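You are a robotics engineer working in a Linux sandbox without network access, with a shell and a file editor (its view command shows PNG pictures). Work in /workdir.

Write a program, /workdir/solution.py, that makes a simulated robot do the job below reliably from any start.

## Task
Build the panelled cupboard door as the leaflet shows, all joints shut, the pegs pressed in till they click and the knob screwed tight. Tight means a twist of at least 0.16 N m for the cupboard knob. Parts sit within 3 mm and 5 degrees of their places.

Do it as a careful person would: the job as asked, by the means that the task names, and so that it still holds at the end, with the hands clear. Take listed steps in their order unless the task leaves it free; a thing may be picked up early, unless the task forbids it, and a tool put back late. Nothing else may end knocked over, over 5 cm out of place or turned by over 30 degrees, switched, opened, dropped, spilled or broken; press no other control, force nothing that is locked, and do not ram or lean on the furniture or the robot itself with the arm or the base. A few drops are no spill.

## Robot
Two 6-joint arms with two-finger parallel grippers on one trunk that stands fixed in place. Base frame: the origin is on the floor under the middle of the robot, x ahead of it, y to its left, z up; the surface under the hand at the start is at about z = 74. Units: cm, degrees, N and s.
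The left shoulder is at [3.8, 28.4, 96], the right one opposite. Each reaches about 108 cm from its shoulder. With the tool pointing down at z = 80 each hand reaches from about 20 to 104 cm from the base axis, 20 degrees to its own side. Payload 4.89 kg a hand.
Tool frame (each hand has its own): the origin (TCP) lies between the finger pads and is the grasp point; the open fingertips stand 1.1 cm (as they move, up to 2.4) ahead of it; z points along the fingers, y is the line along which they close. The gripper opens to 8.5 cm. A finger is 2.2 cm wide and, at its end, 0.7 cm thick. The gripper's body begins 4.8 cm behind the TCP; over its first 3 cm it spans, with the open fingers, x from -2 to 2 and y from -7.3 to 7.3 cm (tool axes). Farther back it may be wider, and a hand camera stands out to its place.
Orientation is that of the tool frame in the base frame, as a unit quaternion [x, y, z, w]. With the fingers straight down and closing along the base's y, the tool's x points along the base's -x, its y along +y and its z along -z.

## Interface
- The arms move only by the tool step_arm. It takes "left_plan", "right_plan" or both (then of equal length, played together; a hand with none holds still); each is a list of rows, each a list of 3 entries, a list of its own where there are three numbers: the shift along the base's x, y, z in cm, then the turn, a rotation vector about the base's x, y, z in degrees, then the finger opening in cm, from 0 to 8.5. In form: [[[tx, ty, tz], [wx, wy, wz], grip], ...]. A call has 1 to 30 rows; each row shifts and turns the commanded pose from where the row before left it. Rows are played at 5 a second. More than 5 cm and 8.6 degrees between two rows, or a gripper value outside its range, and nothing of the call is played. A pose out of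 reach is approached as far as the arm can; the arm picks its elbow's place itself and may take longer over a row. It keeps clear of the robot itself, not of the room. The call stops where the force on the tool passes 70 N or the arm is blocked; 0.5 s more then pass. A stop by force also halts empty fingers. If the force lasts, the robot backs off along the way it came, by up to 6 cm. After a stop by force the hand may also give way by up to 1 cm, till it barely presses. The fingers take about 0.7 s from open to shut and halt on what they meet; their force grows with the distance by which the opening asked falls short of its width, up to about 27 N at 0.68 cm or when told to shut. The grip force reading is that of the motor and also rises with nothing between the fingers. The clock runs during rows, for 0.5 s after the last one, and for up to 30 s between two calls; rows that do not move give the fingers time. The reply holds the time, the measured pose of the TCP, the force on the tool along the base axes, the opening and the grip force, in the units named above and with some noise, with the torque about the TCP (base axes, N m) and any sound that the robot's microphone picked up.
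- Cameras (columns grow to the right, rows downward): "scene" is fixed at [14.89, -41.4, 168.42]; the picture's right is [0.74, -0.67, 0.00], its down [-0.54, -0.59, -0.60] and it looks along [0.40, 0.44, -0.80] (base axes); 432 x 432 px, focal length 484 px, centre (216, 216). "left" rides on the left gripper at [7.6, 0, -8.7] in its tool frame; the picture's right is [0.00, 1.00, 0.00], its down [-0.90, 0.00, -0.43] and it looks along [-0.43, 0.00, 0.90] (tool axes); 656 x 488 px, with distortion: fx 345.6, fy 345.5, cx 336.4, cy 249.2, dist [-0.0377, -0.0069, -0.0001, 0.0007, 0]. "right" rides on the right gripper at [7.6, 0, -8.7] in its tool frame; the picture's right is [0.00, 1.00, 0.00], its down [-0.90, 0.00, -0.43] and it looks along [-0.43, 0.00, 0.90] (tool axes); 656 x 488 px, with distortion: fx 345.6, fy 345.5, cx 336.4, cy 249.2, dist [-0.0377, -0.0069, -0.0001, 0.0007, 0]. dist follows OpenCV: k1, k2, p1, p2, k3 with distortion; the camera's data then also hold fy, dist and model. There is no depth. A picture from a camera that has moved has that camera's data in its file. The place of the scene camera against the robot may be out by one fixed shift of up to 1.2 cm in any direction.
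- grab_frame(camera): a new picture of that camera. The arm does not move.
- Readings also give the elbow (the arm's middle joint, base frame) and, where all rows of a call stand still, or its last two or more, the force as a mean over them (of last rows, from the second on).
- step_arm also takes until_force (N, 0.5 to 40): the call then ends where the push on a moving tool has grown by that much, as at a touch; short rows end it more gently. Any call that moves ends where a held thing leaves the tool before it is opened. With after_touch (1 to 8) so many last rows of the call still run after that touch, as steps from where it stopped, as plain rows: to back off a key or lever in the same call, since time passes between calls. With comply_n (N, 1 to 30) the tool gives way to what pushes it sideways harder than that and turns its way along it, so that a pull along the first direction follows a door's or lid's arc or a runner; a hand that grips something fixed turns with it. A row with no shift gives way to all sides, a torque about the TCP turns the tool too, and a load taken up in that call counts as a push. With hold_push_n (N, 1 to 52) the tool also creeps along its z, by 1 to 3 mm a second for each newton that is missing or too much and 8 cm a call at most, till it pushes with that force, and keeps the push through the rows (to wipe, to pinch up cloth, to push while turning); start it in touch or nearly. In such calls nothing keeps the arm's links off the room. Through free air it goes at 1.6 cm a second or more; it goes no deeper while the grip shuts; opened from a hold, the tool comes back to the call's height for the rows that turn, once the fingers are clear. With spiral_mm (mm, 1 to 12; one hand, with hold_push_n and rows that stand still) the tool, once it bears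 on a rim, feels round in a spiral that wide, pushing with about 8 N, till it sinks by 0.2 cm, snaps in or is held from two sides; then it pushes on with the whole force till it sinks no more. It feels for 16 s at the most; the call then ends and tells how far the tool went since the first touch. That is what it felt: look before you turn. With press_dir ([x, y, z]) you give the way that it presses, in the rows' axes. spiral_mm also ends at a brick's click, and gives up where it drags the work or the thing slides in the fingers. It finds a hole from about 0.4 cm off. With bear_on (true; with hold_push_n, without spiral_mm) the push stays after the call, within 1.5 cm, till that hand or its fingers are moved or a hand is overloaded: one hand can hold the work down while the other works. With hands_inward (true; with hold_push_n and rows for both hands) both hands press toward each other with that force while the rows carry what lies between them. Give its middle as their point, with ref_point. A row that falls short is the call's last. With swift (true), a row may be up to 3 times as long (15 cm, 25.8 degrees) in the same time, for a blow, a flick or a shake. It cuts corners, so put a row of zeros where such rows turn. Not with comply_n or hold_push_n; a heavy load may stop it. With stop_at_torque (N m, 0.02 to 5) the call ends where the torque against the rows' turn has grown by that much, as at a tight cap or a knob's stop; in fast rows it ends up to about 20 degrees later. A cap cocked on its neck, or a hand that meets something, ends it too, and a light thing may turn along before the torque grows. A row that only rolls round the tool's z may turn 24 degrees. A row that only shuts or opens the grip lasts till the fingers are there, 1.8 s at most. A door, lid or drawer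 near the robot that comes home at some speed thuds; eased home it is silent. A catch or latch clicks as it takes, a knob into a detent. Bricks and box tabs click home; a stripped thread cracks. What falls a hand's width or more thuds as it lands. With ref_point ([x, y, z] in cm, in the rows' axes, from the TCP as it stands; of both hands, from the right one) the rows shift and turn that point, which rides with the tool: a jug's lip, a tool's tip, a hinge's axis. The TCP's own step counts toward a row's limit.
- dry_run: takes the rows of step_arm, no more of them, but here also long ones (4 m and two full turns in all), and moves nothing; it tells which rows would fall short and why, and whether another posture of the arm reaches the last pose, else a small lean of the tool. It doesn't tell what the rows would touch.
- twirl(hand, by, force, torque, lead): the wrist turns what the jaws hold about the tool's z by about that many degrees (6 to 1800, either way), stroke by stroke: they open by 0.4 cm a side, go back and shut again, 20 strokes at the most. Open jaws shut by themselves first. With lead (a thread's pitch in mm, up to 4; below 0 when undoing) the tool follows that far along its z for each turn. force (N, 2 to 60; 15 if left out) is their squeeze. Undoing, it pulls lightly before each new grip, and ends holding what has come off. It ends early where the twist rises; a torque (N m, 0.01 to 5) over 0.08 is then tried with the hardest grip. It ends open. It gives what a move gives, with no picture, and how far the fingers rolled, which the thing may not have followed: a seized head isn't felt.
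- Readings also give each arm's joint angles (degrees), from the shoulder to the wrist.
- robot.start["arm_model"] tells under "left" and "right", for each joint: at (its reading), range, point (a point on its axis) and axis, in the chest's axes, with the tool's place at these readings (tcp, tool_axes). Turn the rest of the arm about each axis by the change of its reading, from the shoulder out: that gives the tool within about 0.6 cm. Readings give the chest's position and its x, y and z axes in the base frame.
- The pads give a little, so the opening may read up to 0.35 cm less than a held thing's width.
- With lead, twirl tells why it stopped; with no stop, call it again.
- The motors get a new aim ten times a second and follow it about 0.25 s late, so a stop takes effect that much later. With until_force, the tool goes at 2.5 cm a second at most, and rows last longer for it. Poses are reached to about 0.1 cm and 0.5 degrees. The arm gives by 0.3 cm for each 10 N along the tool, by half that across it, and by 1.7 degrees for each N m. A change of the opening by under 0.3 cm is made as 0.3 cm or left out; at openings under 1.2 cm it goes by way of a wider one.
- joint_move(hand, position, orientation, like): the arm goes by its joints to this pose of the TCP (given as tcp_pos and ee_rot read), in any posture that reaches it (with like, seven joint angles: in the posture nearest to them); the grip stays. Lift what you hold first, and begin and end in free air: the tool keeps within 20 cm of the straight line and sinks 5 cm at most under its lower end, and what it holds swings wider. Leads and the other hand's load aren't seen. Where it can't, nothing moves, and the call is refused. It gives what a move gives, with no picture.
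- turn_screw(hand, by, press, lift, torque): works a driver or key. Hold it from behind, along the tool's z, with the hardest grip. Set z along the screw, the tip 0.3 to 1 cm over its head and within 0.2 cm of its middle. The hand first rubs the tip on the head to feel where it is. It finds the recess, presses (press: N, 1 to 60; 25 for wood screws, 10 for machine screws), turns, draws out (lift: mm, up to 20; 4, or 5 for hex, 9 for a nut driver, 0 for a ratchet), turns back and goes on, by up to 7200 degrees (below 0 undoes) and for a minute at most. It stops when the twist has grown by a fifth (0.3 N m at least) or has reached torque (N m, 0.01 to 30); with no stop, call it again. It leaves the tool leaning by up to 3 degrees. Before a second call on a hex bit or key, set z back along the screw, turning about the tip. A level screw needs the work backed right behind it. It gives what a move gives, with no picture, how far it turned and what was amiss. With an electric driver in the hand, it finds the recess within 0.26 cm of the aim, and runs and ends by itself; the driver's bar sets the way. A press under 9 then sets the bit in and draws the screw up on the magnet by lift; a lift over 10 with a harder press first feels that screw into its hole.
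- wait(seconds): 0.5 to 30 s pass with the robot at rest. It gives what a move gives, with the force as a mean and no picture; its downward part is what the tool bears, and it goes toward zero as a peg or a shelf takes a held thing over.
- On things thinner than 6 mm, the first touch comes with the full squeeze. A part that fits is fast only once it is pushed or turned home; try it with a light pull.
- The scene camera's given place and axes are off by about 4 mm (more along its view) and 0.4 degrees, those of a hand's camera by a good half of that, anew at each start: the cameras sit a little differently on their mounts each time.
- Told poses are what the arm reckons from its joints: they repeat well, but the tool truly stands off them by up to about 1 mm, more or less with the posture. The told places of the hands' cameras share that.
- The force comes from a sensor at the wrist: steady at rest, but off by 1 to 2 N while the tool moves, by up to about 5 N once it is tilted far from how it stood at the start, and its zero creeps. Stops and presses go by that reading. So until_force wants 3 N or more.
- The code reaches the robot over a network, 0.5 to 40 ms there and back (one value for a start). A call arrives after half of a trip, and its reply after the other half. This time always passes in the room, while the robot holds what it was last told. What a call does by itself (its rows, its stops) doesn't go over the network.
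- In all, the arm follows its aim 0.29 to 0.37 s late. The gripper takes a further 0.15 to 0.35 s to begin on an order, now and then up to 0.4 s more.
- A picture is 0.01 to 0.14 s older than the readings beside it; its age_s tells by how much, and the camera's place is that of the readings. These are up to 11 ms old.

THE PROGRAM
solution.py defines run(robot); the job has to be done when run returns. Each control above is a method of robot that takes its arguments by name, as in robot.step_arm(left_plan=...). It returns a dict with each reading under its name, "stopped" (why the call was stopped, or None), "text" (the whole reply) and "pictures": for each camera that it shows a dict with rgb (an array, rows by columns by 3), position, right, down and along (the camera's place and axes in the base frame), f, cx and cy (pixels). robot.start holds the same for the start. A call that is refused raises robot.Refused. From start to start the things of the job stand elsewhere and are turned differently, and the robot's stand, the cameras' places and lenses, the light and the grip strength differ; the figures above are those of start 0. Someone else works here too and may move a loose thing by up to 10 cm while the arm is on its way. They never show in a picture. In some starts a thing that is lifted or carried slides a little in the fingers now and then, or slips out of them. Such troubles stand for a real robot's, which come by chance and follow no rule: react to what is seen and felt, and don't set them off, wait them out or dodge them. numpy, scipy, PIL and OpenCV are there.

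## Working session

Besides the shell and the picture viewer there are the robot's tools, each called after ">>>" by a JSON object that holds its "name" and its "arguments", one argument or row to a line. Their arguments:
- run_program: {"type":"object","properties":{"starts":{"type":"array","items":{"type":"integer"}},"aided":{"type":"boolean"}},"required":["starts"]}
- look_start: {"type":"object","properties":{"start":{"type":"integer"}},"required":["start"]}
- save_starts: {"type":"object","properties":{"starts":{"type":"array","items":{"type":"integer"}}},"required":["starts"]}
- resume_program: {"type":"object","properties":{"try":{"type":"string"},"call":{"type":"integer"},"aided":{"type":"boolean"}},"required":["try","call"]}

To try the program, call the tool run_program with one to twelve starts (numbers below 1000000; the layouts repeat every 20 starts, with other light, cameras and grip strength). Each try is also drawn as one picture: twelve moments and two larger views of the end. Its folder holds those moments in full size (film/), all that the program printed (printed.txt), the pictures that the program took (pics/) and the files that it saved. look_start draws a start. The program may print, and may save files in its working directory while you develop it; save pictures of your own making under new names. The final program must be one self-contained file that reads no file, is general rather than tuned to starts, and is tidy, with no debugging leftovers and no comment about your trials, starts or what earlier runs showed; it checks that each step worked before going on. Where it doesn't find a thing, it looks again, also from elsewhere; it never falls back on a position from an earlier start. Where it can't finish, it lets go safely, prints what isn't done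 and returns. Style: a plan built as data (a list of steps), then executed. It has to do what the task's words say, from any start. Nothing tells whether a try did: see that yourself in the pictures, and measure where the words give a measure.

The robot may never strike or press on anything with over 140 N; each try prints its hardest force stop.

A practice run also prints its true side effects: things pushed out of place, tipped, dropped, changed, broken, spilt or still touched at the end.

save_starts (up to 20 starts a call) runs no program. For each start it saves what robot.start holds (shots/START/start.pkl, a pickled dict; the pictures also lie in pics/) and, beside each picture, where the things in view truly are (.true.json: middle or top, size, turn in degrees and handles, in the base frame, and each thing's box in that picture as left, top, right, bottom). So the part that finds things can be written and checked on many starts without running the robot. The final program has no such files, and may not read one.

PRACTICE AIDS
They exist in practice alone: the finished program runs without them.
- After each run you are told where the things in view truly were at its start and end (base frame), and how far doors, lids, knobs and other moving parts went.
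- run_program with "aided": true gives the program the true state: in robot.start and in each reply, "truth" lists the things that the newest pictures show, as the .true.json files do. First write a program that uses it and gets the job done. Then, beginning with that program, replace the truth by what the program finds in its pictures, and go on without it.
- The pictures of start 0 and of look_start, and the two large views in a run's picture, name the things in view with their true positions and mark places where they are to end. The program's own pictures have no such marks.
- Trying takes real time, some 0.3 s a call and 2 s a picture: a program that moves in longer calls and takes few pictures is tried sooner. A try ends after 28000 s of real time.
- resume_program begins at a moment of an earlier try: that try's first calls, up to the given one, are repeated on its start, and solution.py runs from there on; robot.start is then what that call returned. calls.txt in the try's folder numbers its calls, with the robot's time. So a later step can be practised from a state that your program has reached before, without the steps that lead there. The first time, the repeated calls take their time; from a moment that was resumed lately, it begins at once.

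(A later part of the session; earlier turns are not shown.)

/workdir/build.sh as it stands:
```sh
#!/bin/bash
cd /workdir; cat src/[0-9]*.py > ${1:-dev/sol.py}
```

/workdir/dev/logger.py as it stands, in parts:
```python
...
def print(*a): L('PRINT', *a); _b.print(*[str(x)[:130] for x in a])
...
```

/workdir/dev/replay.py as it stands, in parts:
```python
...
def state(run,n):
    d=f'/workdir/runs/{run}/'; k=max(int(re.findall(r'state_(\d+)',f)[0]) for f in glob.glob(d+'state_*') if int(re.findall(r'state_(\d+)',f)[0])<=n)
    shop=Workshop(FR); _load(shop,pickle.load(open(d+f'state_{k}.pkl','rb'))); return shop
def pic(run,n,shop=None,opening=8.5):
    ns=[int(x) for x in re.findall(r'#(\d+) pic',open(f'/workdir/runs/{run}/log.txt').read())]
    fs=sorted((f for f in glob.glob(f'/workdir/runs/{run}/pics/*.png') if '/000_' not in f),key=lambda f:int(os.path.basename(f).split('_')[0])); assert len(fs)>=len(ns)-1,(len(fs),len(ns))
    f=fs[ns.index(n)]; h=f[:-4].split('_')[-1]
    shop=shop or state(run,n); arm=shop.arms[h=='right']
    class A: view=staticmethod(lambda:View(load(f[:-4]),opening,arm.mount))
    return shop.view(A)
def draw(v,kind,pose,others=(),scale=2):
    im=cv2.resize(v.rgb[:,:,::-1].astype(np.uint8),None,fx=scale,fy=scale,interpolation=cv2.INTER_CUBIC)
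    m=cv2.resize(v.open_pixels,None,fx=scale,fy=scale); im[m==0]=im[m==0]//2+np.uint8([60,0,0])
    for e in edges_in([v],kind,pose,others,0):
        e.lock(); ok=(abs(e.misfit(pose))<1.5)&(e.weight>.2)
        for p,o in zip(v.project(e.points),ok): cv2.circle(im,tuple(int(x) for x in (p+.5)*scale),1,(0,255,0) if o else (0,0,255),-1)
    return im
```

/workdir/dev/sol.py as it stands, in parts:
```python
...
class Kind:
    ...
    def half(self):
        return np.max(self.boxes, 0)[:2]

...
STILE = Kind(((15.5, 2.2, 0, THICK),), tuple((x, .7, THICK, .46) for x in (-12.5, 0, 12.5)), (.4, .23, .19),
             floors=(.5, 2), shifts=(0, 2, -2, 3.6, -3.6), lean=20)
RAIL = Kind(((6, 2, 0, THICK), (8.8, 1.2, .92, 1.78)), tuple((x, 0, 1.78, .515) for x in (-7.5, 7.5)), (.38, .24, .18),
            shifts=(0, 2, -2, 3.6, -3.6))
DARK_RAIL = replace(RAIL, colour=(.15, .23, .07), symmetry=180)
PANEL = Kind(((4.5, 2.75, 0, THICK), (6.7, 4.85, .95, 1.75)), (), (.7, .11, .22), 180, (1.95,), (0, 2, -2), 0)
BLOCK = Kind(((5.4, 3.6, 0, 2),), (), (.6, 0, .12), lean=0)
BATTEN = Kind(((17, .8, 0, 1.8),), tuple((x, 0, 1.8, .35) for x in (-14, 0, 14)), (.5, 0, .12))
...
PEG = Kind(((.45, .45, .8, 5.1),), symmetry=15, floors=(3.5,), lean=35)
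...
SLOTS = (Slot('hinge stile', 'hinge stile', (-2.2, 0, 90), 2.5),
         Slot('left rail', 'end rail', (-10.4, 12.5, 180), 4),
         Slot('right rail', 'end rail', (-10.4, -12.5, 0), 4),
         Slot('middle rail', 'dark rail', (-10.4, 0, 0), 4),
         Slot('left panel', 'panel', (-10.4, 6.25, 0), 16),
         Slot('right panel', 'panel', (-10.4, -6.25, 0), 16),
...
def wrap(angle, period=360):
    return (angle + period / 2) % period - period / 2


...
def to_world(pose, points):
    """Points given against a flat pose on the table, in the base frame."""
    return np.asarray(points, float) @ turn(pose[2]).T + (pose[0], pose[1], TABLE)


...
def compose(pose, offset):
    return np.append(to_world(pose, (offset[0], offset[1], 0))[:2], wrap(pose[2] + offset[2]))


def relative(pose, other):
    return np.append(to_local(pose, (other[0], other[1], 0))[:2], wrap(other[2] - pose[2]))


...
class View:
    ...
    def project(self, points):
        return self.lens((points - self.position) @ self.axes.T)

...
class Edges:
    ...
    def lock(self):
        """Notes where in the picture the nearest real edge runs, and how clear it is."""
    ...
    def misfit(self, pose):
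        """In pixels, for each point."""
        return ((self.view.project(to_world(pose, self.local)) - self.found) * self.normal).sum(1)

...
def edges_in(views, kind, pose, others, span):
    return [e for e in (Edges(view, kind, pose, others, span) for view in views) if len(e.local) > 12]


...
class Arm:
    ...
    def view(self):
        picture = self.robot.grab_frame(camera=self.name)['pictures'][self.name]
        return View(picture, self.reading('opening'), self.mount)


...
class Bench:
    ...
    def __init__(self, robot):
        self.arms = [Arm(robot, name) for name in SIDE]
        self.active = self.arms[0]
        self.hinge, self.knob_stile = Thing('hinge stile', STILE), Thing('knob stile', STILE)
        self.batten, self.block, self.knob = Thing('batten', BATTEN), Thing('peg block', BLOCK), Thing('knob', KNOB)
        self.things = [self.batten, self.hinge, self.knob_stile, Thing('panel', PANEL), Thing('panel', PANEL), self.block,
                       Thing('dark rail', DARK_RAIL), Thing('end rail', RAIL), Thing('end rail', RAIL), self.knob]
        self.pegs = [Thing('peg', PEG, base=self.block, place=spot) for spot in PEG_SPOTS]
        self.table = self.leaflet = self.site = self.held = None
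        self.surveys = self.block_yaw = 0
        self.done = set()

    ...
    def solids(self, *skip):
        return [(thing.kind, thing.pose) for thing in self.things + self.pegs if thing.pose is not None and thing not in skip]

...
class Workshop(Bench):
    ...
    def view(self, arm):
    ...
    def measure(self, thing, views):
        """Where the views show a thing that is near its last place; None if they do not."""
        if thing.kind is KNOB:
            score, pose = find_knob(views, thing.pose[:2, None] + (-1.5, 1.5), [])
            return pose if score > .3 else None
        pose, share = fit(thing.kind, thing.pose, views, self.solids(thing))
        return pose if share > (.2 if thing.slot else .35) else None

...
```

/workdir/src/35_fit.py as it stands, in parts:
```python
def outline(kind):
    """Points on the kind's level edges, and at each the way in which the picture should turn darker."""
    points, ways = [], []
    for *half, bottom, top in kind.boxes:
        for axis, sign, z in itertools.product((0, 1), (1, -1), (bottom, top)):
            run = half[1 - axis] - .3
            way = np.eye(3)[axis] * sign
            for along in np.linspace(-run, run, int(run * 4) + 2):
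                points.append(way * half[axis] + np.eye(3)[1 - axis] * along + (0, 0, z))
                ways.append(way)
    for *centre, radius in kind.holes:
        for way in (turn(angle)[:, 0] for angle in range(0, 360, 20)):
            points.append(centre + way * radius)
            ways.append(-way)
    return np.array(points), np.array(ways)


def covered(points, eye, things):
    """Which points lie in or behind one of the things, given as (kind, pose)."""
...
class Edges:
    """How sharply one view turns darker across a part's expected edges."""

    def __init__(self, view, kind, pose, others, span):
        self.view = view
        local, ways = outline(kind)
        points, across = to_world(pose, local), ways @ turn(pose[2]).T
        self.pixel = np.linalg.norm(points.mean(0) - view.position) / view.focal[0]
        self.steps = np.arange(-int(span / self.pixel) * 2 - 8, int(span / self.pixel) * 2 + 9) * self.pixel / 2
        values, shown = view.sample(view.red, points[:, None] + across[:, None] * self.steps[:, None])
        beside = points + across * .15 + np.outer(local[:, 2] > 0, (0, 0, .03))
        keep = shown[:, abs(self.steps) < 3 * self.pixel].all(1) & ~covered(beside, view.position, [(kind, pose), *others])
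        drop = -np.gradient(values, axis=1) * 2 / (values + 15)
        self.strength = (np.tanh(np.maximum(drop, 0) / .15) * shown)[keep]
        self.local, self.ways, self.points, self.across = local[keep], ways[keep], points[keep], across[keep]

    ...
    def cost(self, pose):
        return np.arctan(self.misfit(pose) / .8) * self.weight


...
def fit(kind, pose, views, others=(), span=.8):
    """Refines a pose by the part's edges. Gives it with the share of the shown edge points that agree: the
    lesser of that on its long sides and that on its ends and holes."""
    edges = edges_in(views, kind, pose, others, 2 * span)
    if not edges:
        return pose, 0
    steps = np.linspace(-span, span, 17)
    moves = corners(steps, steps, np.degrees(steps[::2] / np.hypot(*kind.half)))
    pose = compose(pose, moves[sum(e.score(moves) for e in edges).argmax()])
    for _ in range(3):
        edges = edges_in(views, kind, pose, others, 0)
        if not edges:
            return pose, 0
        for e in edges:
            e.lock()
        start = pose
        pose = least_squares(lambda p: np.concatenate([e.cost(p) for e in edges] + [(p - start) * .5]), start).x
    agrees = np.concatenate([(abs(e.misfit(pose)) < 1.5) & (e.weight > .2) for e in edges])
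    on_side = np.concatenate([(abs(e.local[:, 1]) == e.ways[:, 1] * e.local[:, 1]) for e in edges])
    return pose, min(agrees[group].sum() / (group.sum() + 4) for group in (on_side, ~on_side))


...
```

View /workdir/view/d1.png

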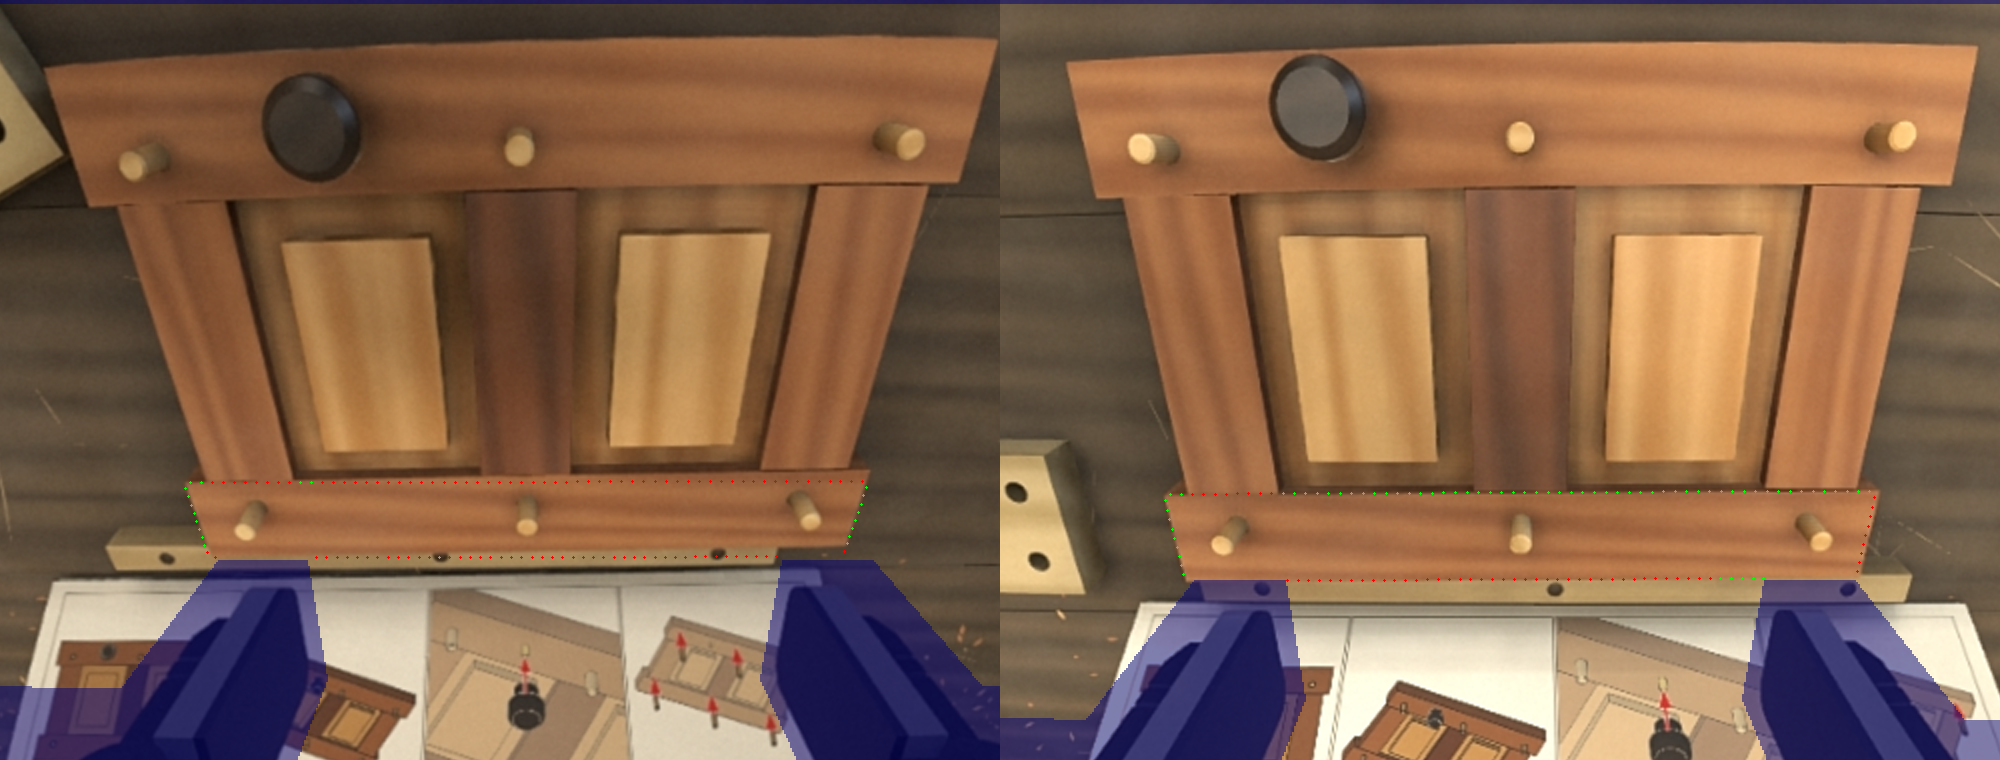

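```bash
cd /workdir; python3 - <<'E'
s=open('src/35_fit.py').read()
old=s[s.index("        keep = shown[:, abs(self.steps)"):s.index("        drop = -np.gradient")]
new='''        sight = beside - view.position
        depth = np.minimum(np.where((sight * across).sum(1) < 0, .3, 1.05), local[:, 2])
        backdrop = beside - sight * (depth / sight[:, 2])[:, None]
        keep = (shown[:, abs(self.steps) < 3 * self.pixel].all(1) & ~covered(beside, view.position, [(kind, pose)])
                & ~covered(backdrop, view.position, others))
'''
s=s.replace(old,new).replace('''"""How sharply one view turns darker across a part's expected edges."""''','''"""How sharply one view turns darker across a part's expected edges, where no other part lies before or behind."""''')
open('src/35_fit.py','w').write(s)
E
./build.sh; cd dev; cat > t_d.py <<'E'
from replay import *
ims=[]
for run,n in (('018_start0',492),('018_start1',507),('018_start3',459),('018_start15',585)):
    log=open(f'../runs/{run}/log.txt').read()
    shop=state(run,n-3); v=pic(run,n,shop)
    P={}
    for t in (shop.hinge,shop.knob_stile):
        p,q=fit(STILE,t.pose,[v],shop.solids(t)); P[t]=p; print(run,t.name,t.pose,p,round(q,2))
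    print('  rel',relative(P[shop.knob_stile],P[shop.hinge]))
    im=draw(v,STILE,P[shop.hinge],shop.solids(shop.hinge),scale=2)[:760,150:1150]
    ims.append(im)
cv2.imwrite('../view/d1.png',np.hstack(ims[1::2]))
E
OMP_NUM_THREADS=1 python3 t_d.py; ls /workdir/dev
```

```text
018_start0 hinge stile [79.42  7.48 90.22] [79.31  7.63 90.  ] 0.78
018_start0 knob stile [ 62.96   7.58 -89.69] [ 62.83   7.68 -89.5 ] 0.8
  rel [  0.2   16.48 179.5 ]
018_start1 hinge stile [84.49 16.48 89.81] [84.14 16.48 90.87] 0.79
018_start1 knob stile [ 67.93  16.34 -89.88] [ 67.79  16.17 -88.62] 0.7
  rel [  0.09  16.35 179.5 ]
018_start3 hinge stile [79.54  1.63 90.21] [79.54  1.82 90.41] 0.38
018_start3 knob stile [ 63.12   1.66 -90.02] [ 63.02   1.79 -89.12] 0.36
  rel [  0.22  16.52 179.52]
018_start15 hinge stile [84.57  5.47 90.1 ] [84.32  5.31 90.52] 0.4
018_start15 knob stile [ 68.14   5.55 -89.91] [ 67.81   5.4  -89.  ] 0.52
  rel [  0.38  16.51 179.52]
base.py
brief.sh
cam.py
common.py
layouts.py
lg.sh
logger.py
m1.py
m2.py
m3.py
replay.py
sol.py
stats.py
t_cal.py
t_d.py
t_find.py
t_groove.py
t_k.py
t_knob.py
t_knobcrop.py
t_map.py
t_mask.py
t_plan.py
tile.py
```

```bash
cd /workdir/dev; cat > t_d2.py <<'E'
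from replay import *
import re
for s in (0,1,2,3,12,15):
    run=f'018_start{s}'
    log=open(f'../runs/{run}/log.txt').read()
    # door looks: a pic right after an inspect motion
    ns=[int(n) for n in re.findall(r'inspect [lr] p.*\n.*#(\d+) pic',log)]
    for n in ns[1::2]+ns[-1:]:
        m=re.search(rf'#{n} pic (\w+)\n.*measure hinge stile \[.*?\] -> \[(.*?)\]',log)
        if not m: continue
        shop=state(run,n); v=pic(run,n,shop); t=shop.hinge
        p,q=fit(STILE,np.array(eval(m[2])),[v],shop.solids(t))
        e=edges_in([v],STILE,p,shop.solids(t),0)[0]; e.lock(); r=e.misfit(p)*np.sign((e.normal*(v.project(e.points+e.across*.1)-v.project(e.points))).sum(1))*e.pixel
        g=lambda k:(np.median(r[k]) if k.sum() else np.nan)
        ends=[g((e.ways[:,0]==sg)&(abs(e.local[:,0])==15.5)) for sg in (1,-1)]
        holes=[np.polyfit(e.ways[k,0],r[k],1)[0] if (k:=(np.hypot(e.local[:,0]-x,e.local[:,1]-.7)<.5)).sum()>8 else np.nan for x in (12.5,0,-12.5)]
        print(run,n,m[1],p,round(q,2),'ends',np.array(ends),'holes',np.array(holes),'mount',shop.arms[m[1]=='right'].mount)
E
OMP_NUM_THREADS=1 python3 t_d2.py
```

```text
018_start0 153 left [79.36  7.17 89.97] 0.62 ends [-0.05 -0.02] holes [-0.    0.   -0.01] mount [ 0.15  0.38 -0.29  0.06  0.09  0.34]
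018_start0 211 left [79.39  7.37 89.92] 0.69 ends [-0.05 -0.05] holes [ 0.01  0.02 -0.  ] mount [ 0.15  0.38 -0.29  0.06  0.09  0.34]
018_start0 269 left [79.4  7.4 89.9] 0.84 ends [-0.04 -0.05] holes [0.01 0.01 0.  ] mount [ 0.15  0.38 -0.29  0.06  0.09  0.34]
018_start0 325 right [79.41  7.46 90.03] 0.89 ends [-0.11 -0.02] holes [-0.03 -0.02 -0.06] mount [-0.15  0.17 -0.35 -0.17  0.34 -0.34]
018_start0 492 right [79.3   7.51 89.97] 0.72 ends [-0.13 -0.02] holes [nan nan nan] mount [-0.15  0.17 -0.35 -0.17  0.34 -0.34]
018_start1 156 left [84.5  16.57 90.17] 0.94 ends [-0.1  -0.01] holes [-0.01 -0.04 -0.03] mount [-0.12  0.07 -0.24 -0.1   0.1   0.  ]
018_start1 226 left [84.43 16.57 90.12] 0.85 ends [-0.04 -0.04] holes [ 0.05 -0.   -0.04] mount [-0.12  0.07 -0.24 -0.1   0.1   0.  ]
018_start1 269 left [84.45 16.54 90.05] 0.91 ends [-0.07 -0.04] holes [-0.   -0.03 -0.04] mount [-0.12  0.07 -0.24 -0.1   0.1   0.  ]
018_start1 302 left [84.46 16.57 90.05] 0.91 ends [-0.06 -0.05] holes [ 0.01 -0.01 -0.03] mount [-0.12  0.07 -0.24 -0.1   0.1   0.  ]
018_start1 507 right [85.16 16.49 90.51] 0.33 ends [0.03 0.05] holes [nan nan nan] mount [-0.39  0.32 -0.11 -0.13  0.19 -0.11]
018_start1 507 right [85.16 16.49 90.51] 0.33 ends [0.03 0.05] holes [nan nan nan] mount [-0.39  0.32 -0.11 -0.13  0.19 -0.11]
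018_start2 136 left [69.38 -0.02 89.76] 0.88 ends [-0.02 -0.14] holes [0.03 0.04 0.06] mount [-0.08  0.05 -0.46 -0.04  0.22  0.23]
018_start2 200 right [69.53 -0.07 90.13] 0.85 ends [-0.15 -0.05] holes [-0.08 -0.02  0.  ] mount [-0.25  0.01 -0.24 -0.06 -0.04 -0.02]
018_start2 241 left [69.35 -0.12 89.63] 0.87 ends [-0.12 -0.03] holes [-0.04 -0.04 -0.06] mount [-0.08  0.05 -0.46 -0.04  0.22  0.23]
018_start2 272 left [69.35 -0.09 89.57] 0.9 ends [-0.1  -0.03] holes [-0.03 -0.03 -0.06] mount [-0.08  0.05 -0.46 -0.04  0.22  0.23]
018_start2 374 left [69.36 -0.1  89.66] 0.91 ends [-0.1  -0.02] holes [-0.03 -0.04 -0.05] mount [-0.08  0.05 -0.46 -0.04  0.22  0.23]
018_start2 374 left [69.36 -0.1  89.66] 0.91 ends [-0.1  -0.02] holes [-0.03 -0.04 -0.05] mount [-0.08  0.05 -0.46 -0.04  0.22  0.23]
018_start3 136 left [79.41  1.39 89.78] 0.63 ends [-0.14 -0.01] holes [-0.03 -0.05 -0.04] mount [ 0.03 -0.07 -0.06 -0.24 -0.23  0.25]
018_start3 183 right [79.56  1.7  90.16] 0.65 ends [-0.1  -0.07] holes [-0.02  0.03  0.01] mount [ 0.27 -0.18 -0.33  0.26  0.09 -0.35]
018_start3 236 left [79.4   1.55 89.45] 0.8 ends [-0.11 -0.03] holes [-0.04 -0.02 -0.08] mount [ 0.03 -0.07 -0.06 -0.24 -0.23  0.25]
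018_start3 291 right [79.55  1.76 90.15] 0.91 ends [-0.11 -0.07] holes [-0.03  0.03  0.02] mount [ 0.27 -0.18 -0.33  0.26  0.09 -0.35]
018_start3 459 right [79.54  1.82 90.41] 0.38 ends [-0.01 -0.19] holes [nan nan nan] mount [ 0.27 -0.18 -0.33  0.26  0.09 -0.35]
018_start12 121 left [89.33  3.16 90.12] 0.91 ends [-0.12 -0.01] holes [-0.03 -0.05 -0.04] mount [ 0.25  0.15 -0.38 -0.05 -0.07  0.33]
018_start12 168 right [89.47  3.34 90.21] 0.93 ends [-0.07 -0.11] holes [0.02 0.03 0.04] mount [ 0.04  0.06 -0.13  0.14  0.16 -0.41]
018_start12 247 left [89.35  3.32 89.98] 0.91 ends [-0.03 -0.12] holes [0.05 0.04 0.01] mount [ 0.25  0.15 -0.38 -0.05 -0.07  0.33]
018_start12 274 right [89.5   3.26 90.14] 0.91 ends [-0.11 -0.1 ] holes [-0.03  0.01  0.01] mount [ 0.04  0.06 -0.13  0.14  0.16 -0.41]
018_start15 130 left [84.35  5.55 89.88] 0.93 ends [-0.11 -0.02] holes [-0.03 -0.02 -0.02] mount [ 0.34 -0.11 -0.64  0.06  0.09  0.36]
018_start15 192 right [84.6   5.55 90.05] 0.93 ends [-0.1  -0.06] holes [-0.03 -0.   -0.01] mount [-0.03 -0.03  0.02  0.06  0.19 -0.16]
018_start15 244 left [84.33  5.62 89.72] 0.91 ends [-0.05 -0.08] holes [0.03 0.03 0.  ] mount [ 0.34 -0.11 -0.64  0.06  0.09  0.36]
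018_start15 296 right [84.58  5.54 90.03] 0.91 ends [-0.09 -0.06] holes [-0.03  0.01 -0.01] mount [-0.03 -0.03  0.02  0.06  0.19 -0.16]
018_start15 585 right [84.32  5.5  90.55] 0.33 ends [-0.01 -0.18] holes [nan nan nan] mount [-0.03 -0.03  0.02  0.06  0.19 -0.16]
```

```bash
cd /workdir/dev; cat > t_d3.py <<'E'
from replay import *
import re,collections
KK={'hinge stile':STILE,'knob stile':STILE,'end rail':RAIL,'dark rail':DARK_RAIL,'panel':PANEL,'peg block':BLOCK}
acc=collections.defaultdict(list)
for s in (0,1,2,3,12,15):
    run=f'018_start{s}'
    log=open(f'../runs/{run}/log.txt').read()
    for n,name,p in re.findall(r'(?:grasp|let_go) [lr] p.*\n.*#(\d+) pic \w+\n.*measure ([a-z ]+) \[.*?\] -> \[(.*?)\]',log):
        if name not in KK: continue
        n=int(n); kind=KK[name]; shop=state(run,n); v=pic(run,n,shop); p=np.array(eval(p))
        oth=[(k,q) for k,q in shop.solids() if np.linalg.norm((q-p)[:2])>1 or k is PEG]
        e=edges_in([v],kind,p,oth,0)
        if not e: continue
        e=e[0]; e.lock(); r=e.misfit(p)*np.sign((e.normal*(v.project(e.points+e.across*.1)-v.project(e.points))).sum(1))*e.pixel
        ok=(e.weight>.2)&(abs(r)<.2)
        for bi,b in enumerate(kind.boxes):
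            for ax in (0,1):
                two=[ok&(e.ways[:,ax]==sg)&(abs(e.local[:,ax])==b[ax])&(e.local[:,2]==b[3]) for sg in (1,-1)]
                if min(k.sum() for k in two)>3: acc[name.split()[-1],bi,ax].append((np.median(r[two[0]])+np.median(r[two[1]]))/2)
        k=ok&(abs(e.ways[:,0]*e.ways[:,1])>.01)
        if k.sum()>8: acc[name.split()[-1],'hole',0].append(np.mean(r[k]))
for k,v in sorted(acc.items(),key=str): print(k,len(v),round(np.mean(v),3),round(np.std(v),3))
E
OMP_NUM_THREADS=1 python3 t_d3.py
```

```text
('block', 0, 0) 30 -0.048 0.015
('block', 0, 1) 29 -0.047 0.029
('panel', 0, 0) 30 0.006 0.013
('panel', 0, 1) 46 0.023 0.01
('panel', 1, 0) 47 0.005 0.015
('panel', 1, 1) 47 0.005 0.012
('rail', 'hole', 0) 60 -0.034 0.007
('rail', 0, 0) 55 -0.006 0.014
('rail', 0, 1) 60 -0.018 0.006
('rail', 1, 0) 33 0.007 0.011
('rail', 1, 1) 60 0.01 0.012
('stile', 'hole', 0) 25 -0.026 0.009
('stile', 0, 1) 25 -0.035 0.009
```

```bash
cd /workdir; python3 - <<'E'
s=open('src/35_fit.py').read()
s=s.replace("points.append(way * half[axis] + np.eye(3)[1 - axis] * along + (0, 0, z))","points.append(way * (half[axis] - .03) + np.eye(3)[1 - axis] * along + (0, 0, z))")
s=s.replace("np.arctan(self.misfit(pose) / .8) * self.weight","np.arctan(self.misfit(pose) / 1.4) * self.weight")
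s=s.replace("(abs(e.misfit(pose)) < 1.5) & (e.weight > .2) for e in edges","(abs(e.misfit(pose)) < 1.7) & (e.weight > .2) for e in edges")
s=s.replace("on_side = np.concatenate([(abs(e.local[:, 1]) == e.ways[:, 1] * e.local[:, 1]) for e in edges])","on_side = np.concatenate([abs(e.ways[:, 1]) == 1 for e in edges])")
open('src/35_fit.py','w').write(s)
E
./build.sh; cd dev; OMP_NUM_THREADS=1 python3 t_d.py; cat > t_d4.py <<'E'
from replay import *
import re
for s in (0,1,2,3,12,15):
    run=f'018_start{s}'
    log=open(f'../runs/{run}/log.txt').read()
    for n,h,blk in re.findall(r'inspect [lr] p.*\n.*#(\d+) pic (\w+)\n((?:.*measure.*\n)+)',log):
        n=int(n); shop=state(run,n); v=pic(run,n,shop)
        L=[(nm,np.array(eval(a))) for nm,a in re.findall(r'measure ([a-z ]+) \[(.*?)\]',blk)]
        KK={'hinge stile':STILE,'knob stile':STILE,'end rail':RAIL,'dark rail':DARK_RAIL,'panel':PANEL}
        sol_=[(KK[nm],p) for nm,p in L]+[(BATTEN,shop.batten.pose)]+[(PEG,p.pose) for p in shop.pegs if p.pose is not None]
        out=''
        for i,(nm,p0) in enumerate(L):
            p,q=fit(KK[nm],p0,[v],sol_[:i]+sol_[i+1:])
            if i==0: door=compose(p,(0,-2.2,-90)); out+=f'{s} {n} {h[0]} H{p} {q:.2f} |'
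            else:
                r=relative(door,p); sl=min(SLOTS,key=lambda sl:np.linalg.norm((r-sl.place)[:2])); o=r-sl.place; o[2]=wrap(o[2],180)
                out+=f' {sl.name[0]}{sl.name.split()[1][0]} {o[0]:.2f} {o[1]:.2f} {o[2]:.1f} q{q:.1f}|'
        print(out)
E
OMP_NUM_THREADS=1 python3 t_d4.py
```

```text
018_start0 hinge stile [79.42  7.48 90.22] [79.28  7.63 90.  ] 0.7
018_start0 knob stile [ 62.96   7.58 -89.69] [ 62.8    7.7  -89.51] 0.82
  rel [  0.21  16.48 179.51]
018_start1 hinge stile [84.49 16.48 89.81] [84.11 16.48 90.87] 0.81
018_start1 knob stile [ 67.93  16.34 -89.88] [ 67.76  16.18 -88.63] 0.72
  rel [  0.08  16.35 179.5 ]
018_start3 hinge stile [79.54  1.63 90.21] [79.51  1.84 90.39] 0.39
018_start3 knob stile [ 63.12   1.66 -90.02] [ 62.99   1.81 -89.12] 0.36
  rel [  0.22  16.53 179.52]
018_start15 hinge stile [84.57  5.47 90.1 ] [84.29  5.28 90.51] 0.43
018_start15 knob stile [ 68.14   5.55 -89.91] [ 67.78   5.42 -89.02] 0.44
  rel [  0.41  16.51 179.52]
0 122 l H[79.39  7.09 89.95] 0.62 |
0 153 l H[79.34  7.17 89.96] 0.64 | lr 0.02 0.04 0.0 q0.9|
0 183 r H[79.36  7.27 90.2 ] 0.52 | rr 0.03 0.05 0.0 q0.9| lr 0.01 0.03 0.2 q0.9|
0 211 l H[79.36  7.37 89.91] 0.69 | mr 0.03 0.03 0.1 q0.9| rr 0.02 -0.10 0.3 q0.9| lr -0.01 -0.10 0.6 q0.9|
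0 254 l H[79.36  7.37 89.93] 0.74 | mr 0.04 0.03 0.1 q0.9| rr 0.02 -0.08 0.3 q0.9| lr 0.00 -0.11 0.6 q0.9|
0 269 l H[79.38  7.39 89.88] 0.86 | lp 0.09 0.05 0.2 q0.9| mr 0.01 0.01 -0.5 q0.9| rr 0.01 -0.11 0.4 q0.9| lr -0.02 -0.05 0.1 q0.9|
0 297 l H[79.35  7.44 89.86] 0.88 | lp 0.09 0.04 -0.2 q0.9| rp 0.13 0.12 0.1 q0.9| mr -0.01 0.12 -1.2 q0.8| rr 0.02 -0.12 0.6 q0.9| lr -0.02 -0.07 0.2 q0.9|
0 325 r H[79.39  7.49 90.06] 0.88 | ks 0.01 0.14 0.2 q0.9| lp 0.12 0.07 -0.3 q0.8| rp 0.18 0.13 0.1 q0.8| mr 0.00 -0.03 -0.2 q0.0| rr -0.89 0.07 -0.6 q0.0| lr 0.86 0.07 -0.3 q0.0|
0 492 r H[79.28  7.63 90.  ] 0.75 | ks -0.08 0.07 0.5 q0.8| lp 0.14 -0.10 0.1 q0.8| rp 0.13 0.00 -0.3 q0.8| mr 0.14 -0.18 0.2 q0.0| rr -0.61 -0.01 -0.3 q0.0| lr 0.89 -0.04 -0.1 q0.0|
1 95 l H[84.41 16.6  89.95] 0.95 |
1 156 l H[84.48 16.59 90.19] 0.94 | lr 0.03 0.04 -0.0 q0.9|
1 201 l H[84.44 16.56 90.11] 0.93 | rr 0.02 -0.02 0.2 q0.9| lr 0.02 0.04 0.1 q0.9|
1 226 l H[84.41 16.57 90.12] 0.85 | mr 0.06 -0.04 0.6 q0.9| rr 0.04 -0.02 0.3 q0.9| lr 0.05 0.03 0.1 q0.9|
1 252 l H[84.42 16.57 90.08] 0.92 | lp 0.14 -0.04 0.1 q0.9| mr 0.05 -0.15 0.1 q0.9| rr 0.03 -0.03 0.3 q0.9| lr 0.03 0.01 0.1 q0.9|
1 269 l H[84.43 16.55 90.07] 0.92 | lp 0.13 -0.03 0.0 q0.9| mr 0.04 -0.14 0.1 q0.9| rr 0.02 -0.02 0.3 q0.9| lr 0.02 0.03 0.2 q0.9|
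1 283 l H[84.44 16.57 90.07] 0.90 | rp 0.14 0.00 0.0 q0.9| lp 0.13 -0.04 -0.0 q0.9| mr 0.03 -0.00 -0.2 q0.8| rr 0.03 -0.08 0.4 q0.9| lr 0.02 0.02 0.1 q0.9|
1 302 l H[84.44 16.57 90.05] 0.90 | rp 0.15 0.00 0.1 q0.9| lp 0.14 -0.03 0.1 q0.9| mr 0.03 0.05 0.2 q0.8| rr 0.03 -0.08 0.4 q0.9| lr -0.00 0.03 0.2 q0.9|
1 316 l H[84.48 16.56 90.12] 0.90 | ks 0.03 -0.02 -0.0 q0.9| rp 0.16 0.00 -0.0 q0.8| lp 0.16 -0.03 -0.1 q0.8| mr -0.00 0.06 -0.1 q0.0| rr -0.91 -0.03 0.0 q0.0| lr 0.96 0.05 -0.0 q0.0|
1 507 r H[84.11 16.48 90.87] 0.81 | ks 0.05 -0.06 0.5 q0.7| rp 0.18 0.16 0.0 q0.8| lp 0.18 0.04 0.3 q0.8| mr 0.38 0.15 -1.1 q0.0| rr -0.67 0.04 0.2 q0.0| lr 0.15 -0.11 0.1 q0.0|
2 84 l H[69.36 -0.08 89.72] 0.87 |
2 136 l H[69.36 -0.09 89.74] 0.88 |
2 149 l H[69.37 -0.24 89.79] 0.94 | lr 0.03 0.07 -0.1 q0.9|
2 200 r H[69.51 -0.06 90.14] 0.84 | lr -0.05 0.06 0.1 q0.9|
2 213 r H[69.51 -0.06 90.11] 0.93 | rr -0.00 0.01 0.1 q0.9| lr -0.05 0.05 0.1 q0.9|
2 241 l H[69.33 -0.1  89.65] 0.91 | mr 0.05 0.06 0.4 q0.9| rr 0.02 -0.05 0.3 q0.9| lr 0.00 -0.03 0.5 q0.9|
2 257 l H[69.36 -0.06 89.69] 0.83 | mr 0.03 0.07 0.5 q0.9| rr 0.00 -0.05 0.3 q0.8| lr -0.01 -0.00 0.6 q0.9|
2 272 l H[69.33 -0.07 89.59] 0.90 | lp 0.15 0.09 0.1 q0.9| mr 0.06 -0.09 -0.2 q0.9| rr 0.05 -0.06 0.5 q0.8| lr -0.01 0.21 -1.0 q0.9|
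2 302 l H[69.33 -0.08 89.65] 0.90 | lp 0.13 0.09 -0.1 q0.9| rp 0.12 -0.02 -0.3 q0.9| mr 0.04 0.04 -0.8 q0.8| rr 0.01 -0.09 0.7 q0.9| lr -0.02 0.22 -1.1 q0.9|
2 374 l H[69.33 -0.08 89.67] 0.91 | ks 0.04 0.06 0.0 q0.9| lp 0.17 0.10 -0.1 q0.8| rp 0.07 0.13 -1.1 q0.8| mr 0.13 0.10 0.5 q0.0| rr -0.59 0.07 -0.0 q0.0| lr 0.85 0.07 0.0 q0.0|
3 97 l H[79.41  1.46 89.73] 0.61 |
3 136 l H[79.39  1.41 89.78] 0.65 | lr -0.01 0.11 0.1 q0.8|
3 169 r H[79.53  1.64 90.2 ] 0.70 | lr -0.09 0.08 0.1 q0.9|
3 183 r H[79.54  1.69 90.14] 0.65 | lr -0.10 -0.01 0.1 q0.9| rr 0.00 -0.04 0.1 q0.9|
3 209 l H[79.38  1.57 89.6 ] 0.66 | mr 0.06 0.02 0.1 q0.9| lr -0.05 -0.04 0.5 q0.8| rr 0.05 -0.05 0.1 q0.9|
3 236 l H[79.37  1.61 89.55] 0.83 | lp 0.08 0.03 -0.1 q0.9| mr 0.05 -0.07 -0.2 q0.9| lr -0.03 -0.02 0.3 q0.9| rr 0.06 -0.06 0.2 q0.8|
3 264 r H[79.56  1.75 90.14] 0.78 | rp 0.08 0.07 -0.2 q0.9| lp 0.05 0.05 -0.4 q0.8| mr -0.02 0.03 -1.1 q0.8| lr -0.06 0.01 0.2 q0.9| rr 0.02 -0.07 -0.0 q0.9|
3 291 r H[79.53  1.76 90.15] 0.91 | ks -0.02 0.01 0.2 q0.8| rp 0.12 0.05 0.1 q0.8| lp 0.14 0.05 -0.0 q0.8| mr 0.07 -0.01 -0.0 q0.0| lr 0.90 0.03 0.1 q0.0| rr -0.74 -0.02 -0.0 q0.0|
3 459 r H[79.51  1.84 90.39] 0.39 | ks -0.13 0.08 0.5 q0.4| rp 0.10 -0.01 -0.2 q0.8| lp 0.15 -0.02 0.0 q0.8| mr 0.02 -0.19 -0.2 q0.0| lr 0.83 -0.03 -0.1 q0.0| rr -0.81 -0.11 -0.2 q0.0|
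12 82 l H[89.33  3.24 90.  ] 0.87 |
12 121 l H[89.31  3.19 90.11] 0.93 | lr 0.03 0.08 0.1 q0.9|
12 155 r H[89.49  3.27 90.17] 0.83 | lr -0.05 0.09 0.2 q0.9|
12 168 r H[89.45  3.3  90.18] 0.93 | rr 0.00 -0.04 0.1 q0.9| lr -0.02 0.04 0.2 q0.9|
12 194 l H[89.28  3.27 89.99] 0.92 | mr 0.07 0.03 0.3 q0.9| rr 0.06 -0.04 0.1 q0.9| lr 0.03 -0.02 0.3 q0.9|
12 247 l H[89.32  3.28 89.99] 0.92 | lp 0.10 -0.02 0.3 q0.9| mr 0.05 -0.07 -0.2 q0.9| rr 0.04 -0.05 0.1 q0.9| lr 0.01 0.01 0.3 q0.9|
12 274 r H[89.47  3.28 90.16] 0.82 | rp 0.10 -0.18 -0.1 q0.9| lp 0.07 0.02 0.4 q0.9| mr -0.01 -0.08 -0.5 q0.8| rr -0.02 -0.19 0.8 q0.9| lr -0.04 0.07 0.2 q0.9|
15 99 l H[84.33  5.61 89.74] 0.90 |
15 130 l H[84.33  5.56 89.88] 0.94 | lr -0.01 0.05 -0.2 q0.9|
15 179 r H[84.59  5.52 90.1 ] 0.88 | lr -0.04 0.06 -0.0 q0.9|
15 192 r H[84.58  5.56 90.04] 0.93 | lr -0.04 0.01 0.1 q0.9| rr -0.01 0.02 -0.0 q0.9|
15 218 l H[84.33  5.59 89.8 ] 0.88 | mr 0.05 -0.03 0.0 q0.9| lr -0.01 0.02 0.2 q0.9| rr 0.02 0.02 -0.0 q0.9|
15 244 l H[84.31  5.6  89.7 ] 0.92 | lp 0.11 -0.02 0.1 q0.9| mr 0.04 -0.11 -0.3 q0.9| lr -0.02 0.04 -0.1 q0.9| rr 0.02 -0.00 0.0 q0.9|
15 270 l H[84.3   5.59 89.79] 0.90 | lp 0.10 -0.00 0.0 q0.9| rp 0.13 0.06 0.2 q0.9| mr 0.03 -0.05 -0.7 q0.8| lr -0.02 0.07 -0.1 q0.9| rr -0.00 0.00 -0.1 q0.9|
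15 296 r H[84.56  5.54 90.04] 0.73 | ks -0.00 0.04 0.0 q0.9| lp 0.11 -0.01 0.0 q0.8| rp 0.13 0.07 0.1 q0.8| mr -0.22 0.05 -0.3 q0.0| lr 0.69 0.06 0.1 q0.0| rr -1.10 0.01 -0.1 q0.0|
15 585 r H[84.29  5.28 90.51] 0.43 | ks -0.11 0.28 0.5 q0.4| lp 0.12 0.13 0.2 q0.8| rp 0.09 0.17 -0.7 q0.8| mr 0.28 0.25 -0.4 q0.0| lr 1.16 0.15 -0.2 q0.0| rr -0.54 0.14 -0.3 q0.0|
```

```bash
cd /workdir/dev; cat > t_d5.py <<'E'
from replay import *
ims=[]
for run,n in (('018_start3',459),('018_start15',585),('018_start15',296)):
    shop=state(run,n-3 if n>300 else n+10); v=pic(run,n,shop)
    row=[]
    for t in (shop.hinge,shop.knob_stile):
        p,q=fit(STILE,t.pose,[v],shop.solids(t))
        e=edges_in([v],STILE,p,shop.solids(t),0)[0]; e.lock(); r=e.misfit(p)*np.sign((e.normal*(v.project(e.points+e.across*.1)-v.project(e.points))).sum(1))
        print(run,n,t.name,round(q,2))
        for sg in (1,-1):
            k=(e.ways[:,0]==sg)&(abs(e.local[:,0])>15); print('  ',r[k].round(1),e.weight[k].mean().round(2))
        im=draw(v,STILE,p,shop.solids(t),scale=4)
        for sg in (1,-1):
            x,y=(v.project(to_world(p,(15.5*sg,0,2.7)))*4).astype(int); row.append(np.pad(im,((200,200),(200,200),(0,0)))[y:y+400,x:x+400])
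    ims.append(np.hstack(row))
cv2.imwrite('../view/d1.png',np.vstack(ims))
E
OMP_NUM_THREADS=1 python3 t_d5.py
```

```text
018_start3 459 hinge stile 0.39
   [-0.2 -0.3 -0.2 -0.2 -0.1 -0.2 -0.1  0.  -0. ] 0.9
   [-2.7 -2.6 -2.7 -2.6 -2.6 -2.6 -2.6 -2.7] 0.59
018_start3 459 knob stile 0.36
   [-2.6 -2.5 -2.4 -2.5 -2.6 -2.5 -2.6 -2.4 -2.5] 0.69
   [-0.1 -0.3 -0.2 -0.2 -0.2 -0.3 -0.2 -0.1 -0.1] 0.93
018_start15 585 hinge stile 0.43
   [-2.7 -2.4 -2.7 -2.8 -2.8 -2.5 -2.6 -2.6] 0.61
   [-0.1 -0.3 -0.2 -0.2 -0.1 -0.2 -0.1 -0.1 -0.1] 0.89
018_start15 585 knob stile 0.44
   [-2.2 -2.1 -2.1 -2.3 -2.1 -2.2 -2.2 -2.1 -2.2] 0.73
   [-0.2 -0.3 -0.4 -0.3 -0.3 -0.5 -0.3 -0.3 -0.3] 0.91
018_start15 296 hinge stile 0.9
   [-1.4 -1.1 -1.3 -1.4 -1.5 -1.4 -1.3] 0.82
   [-0.9 -0.9 -1.  -0.9 -0.8 -0.9 -0.9 -0.8 -0.9] 0.86
018_start15 296 knob stile 0.9
   [-0.7 -0.7 -0.8 -0.8 -0.9 -0.8 -0.7 -0.9 -0.8] 0.89
   [-1.1 -1.1 -1.2 -1.1 -1.2 -1.2 -1.1 -1.1 -1.1] 0.87
```

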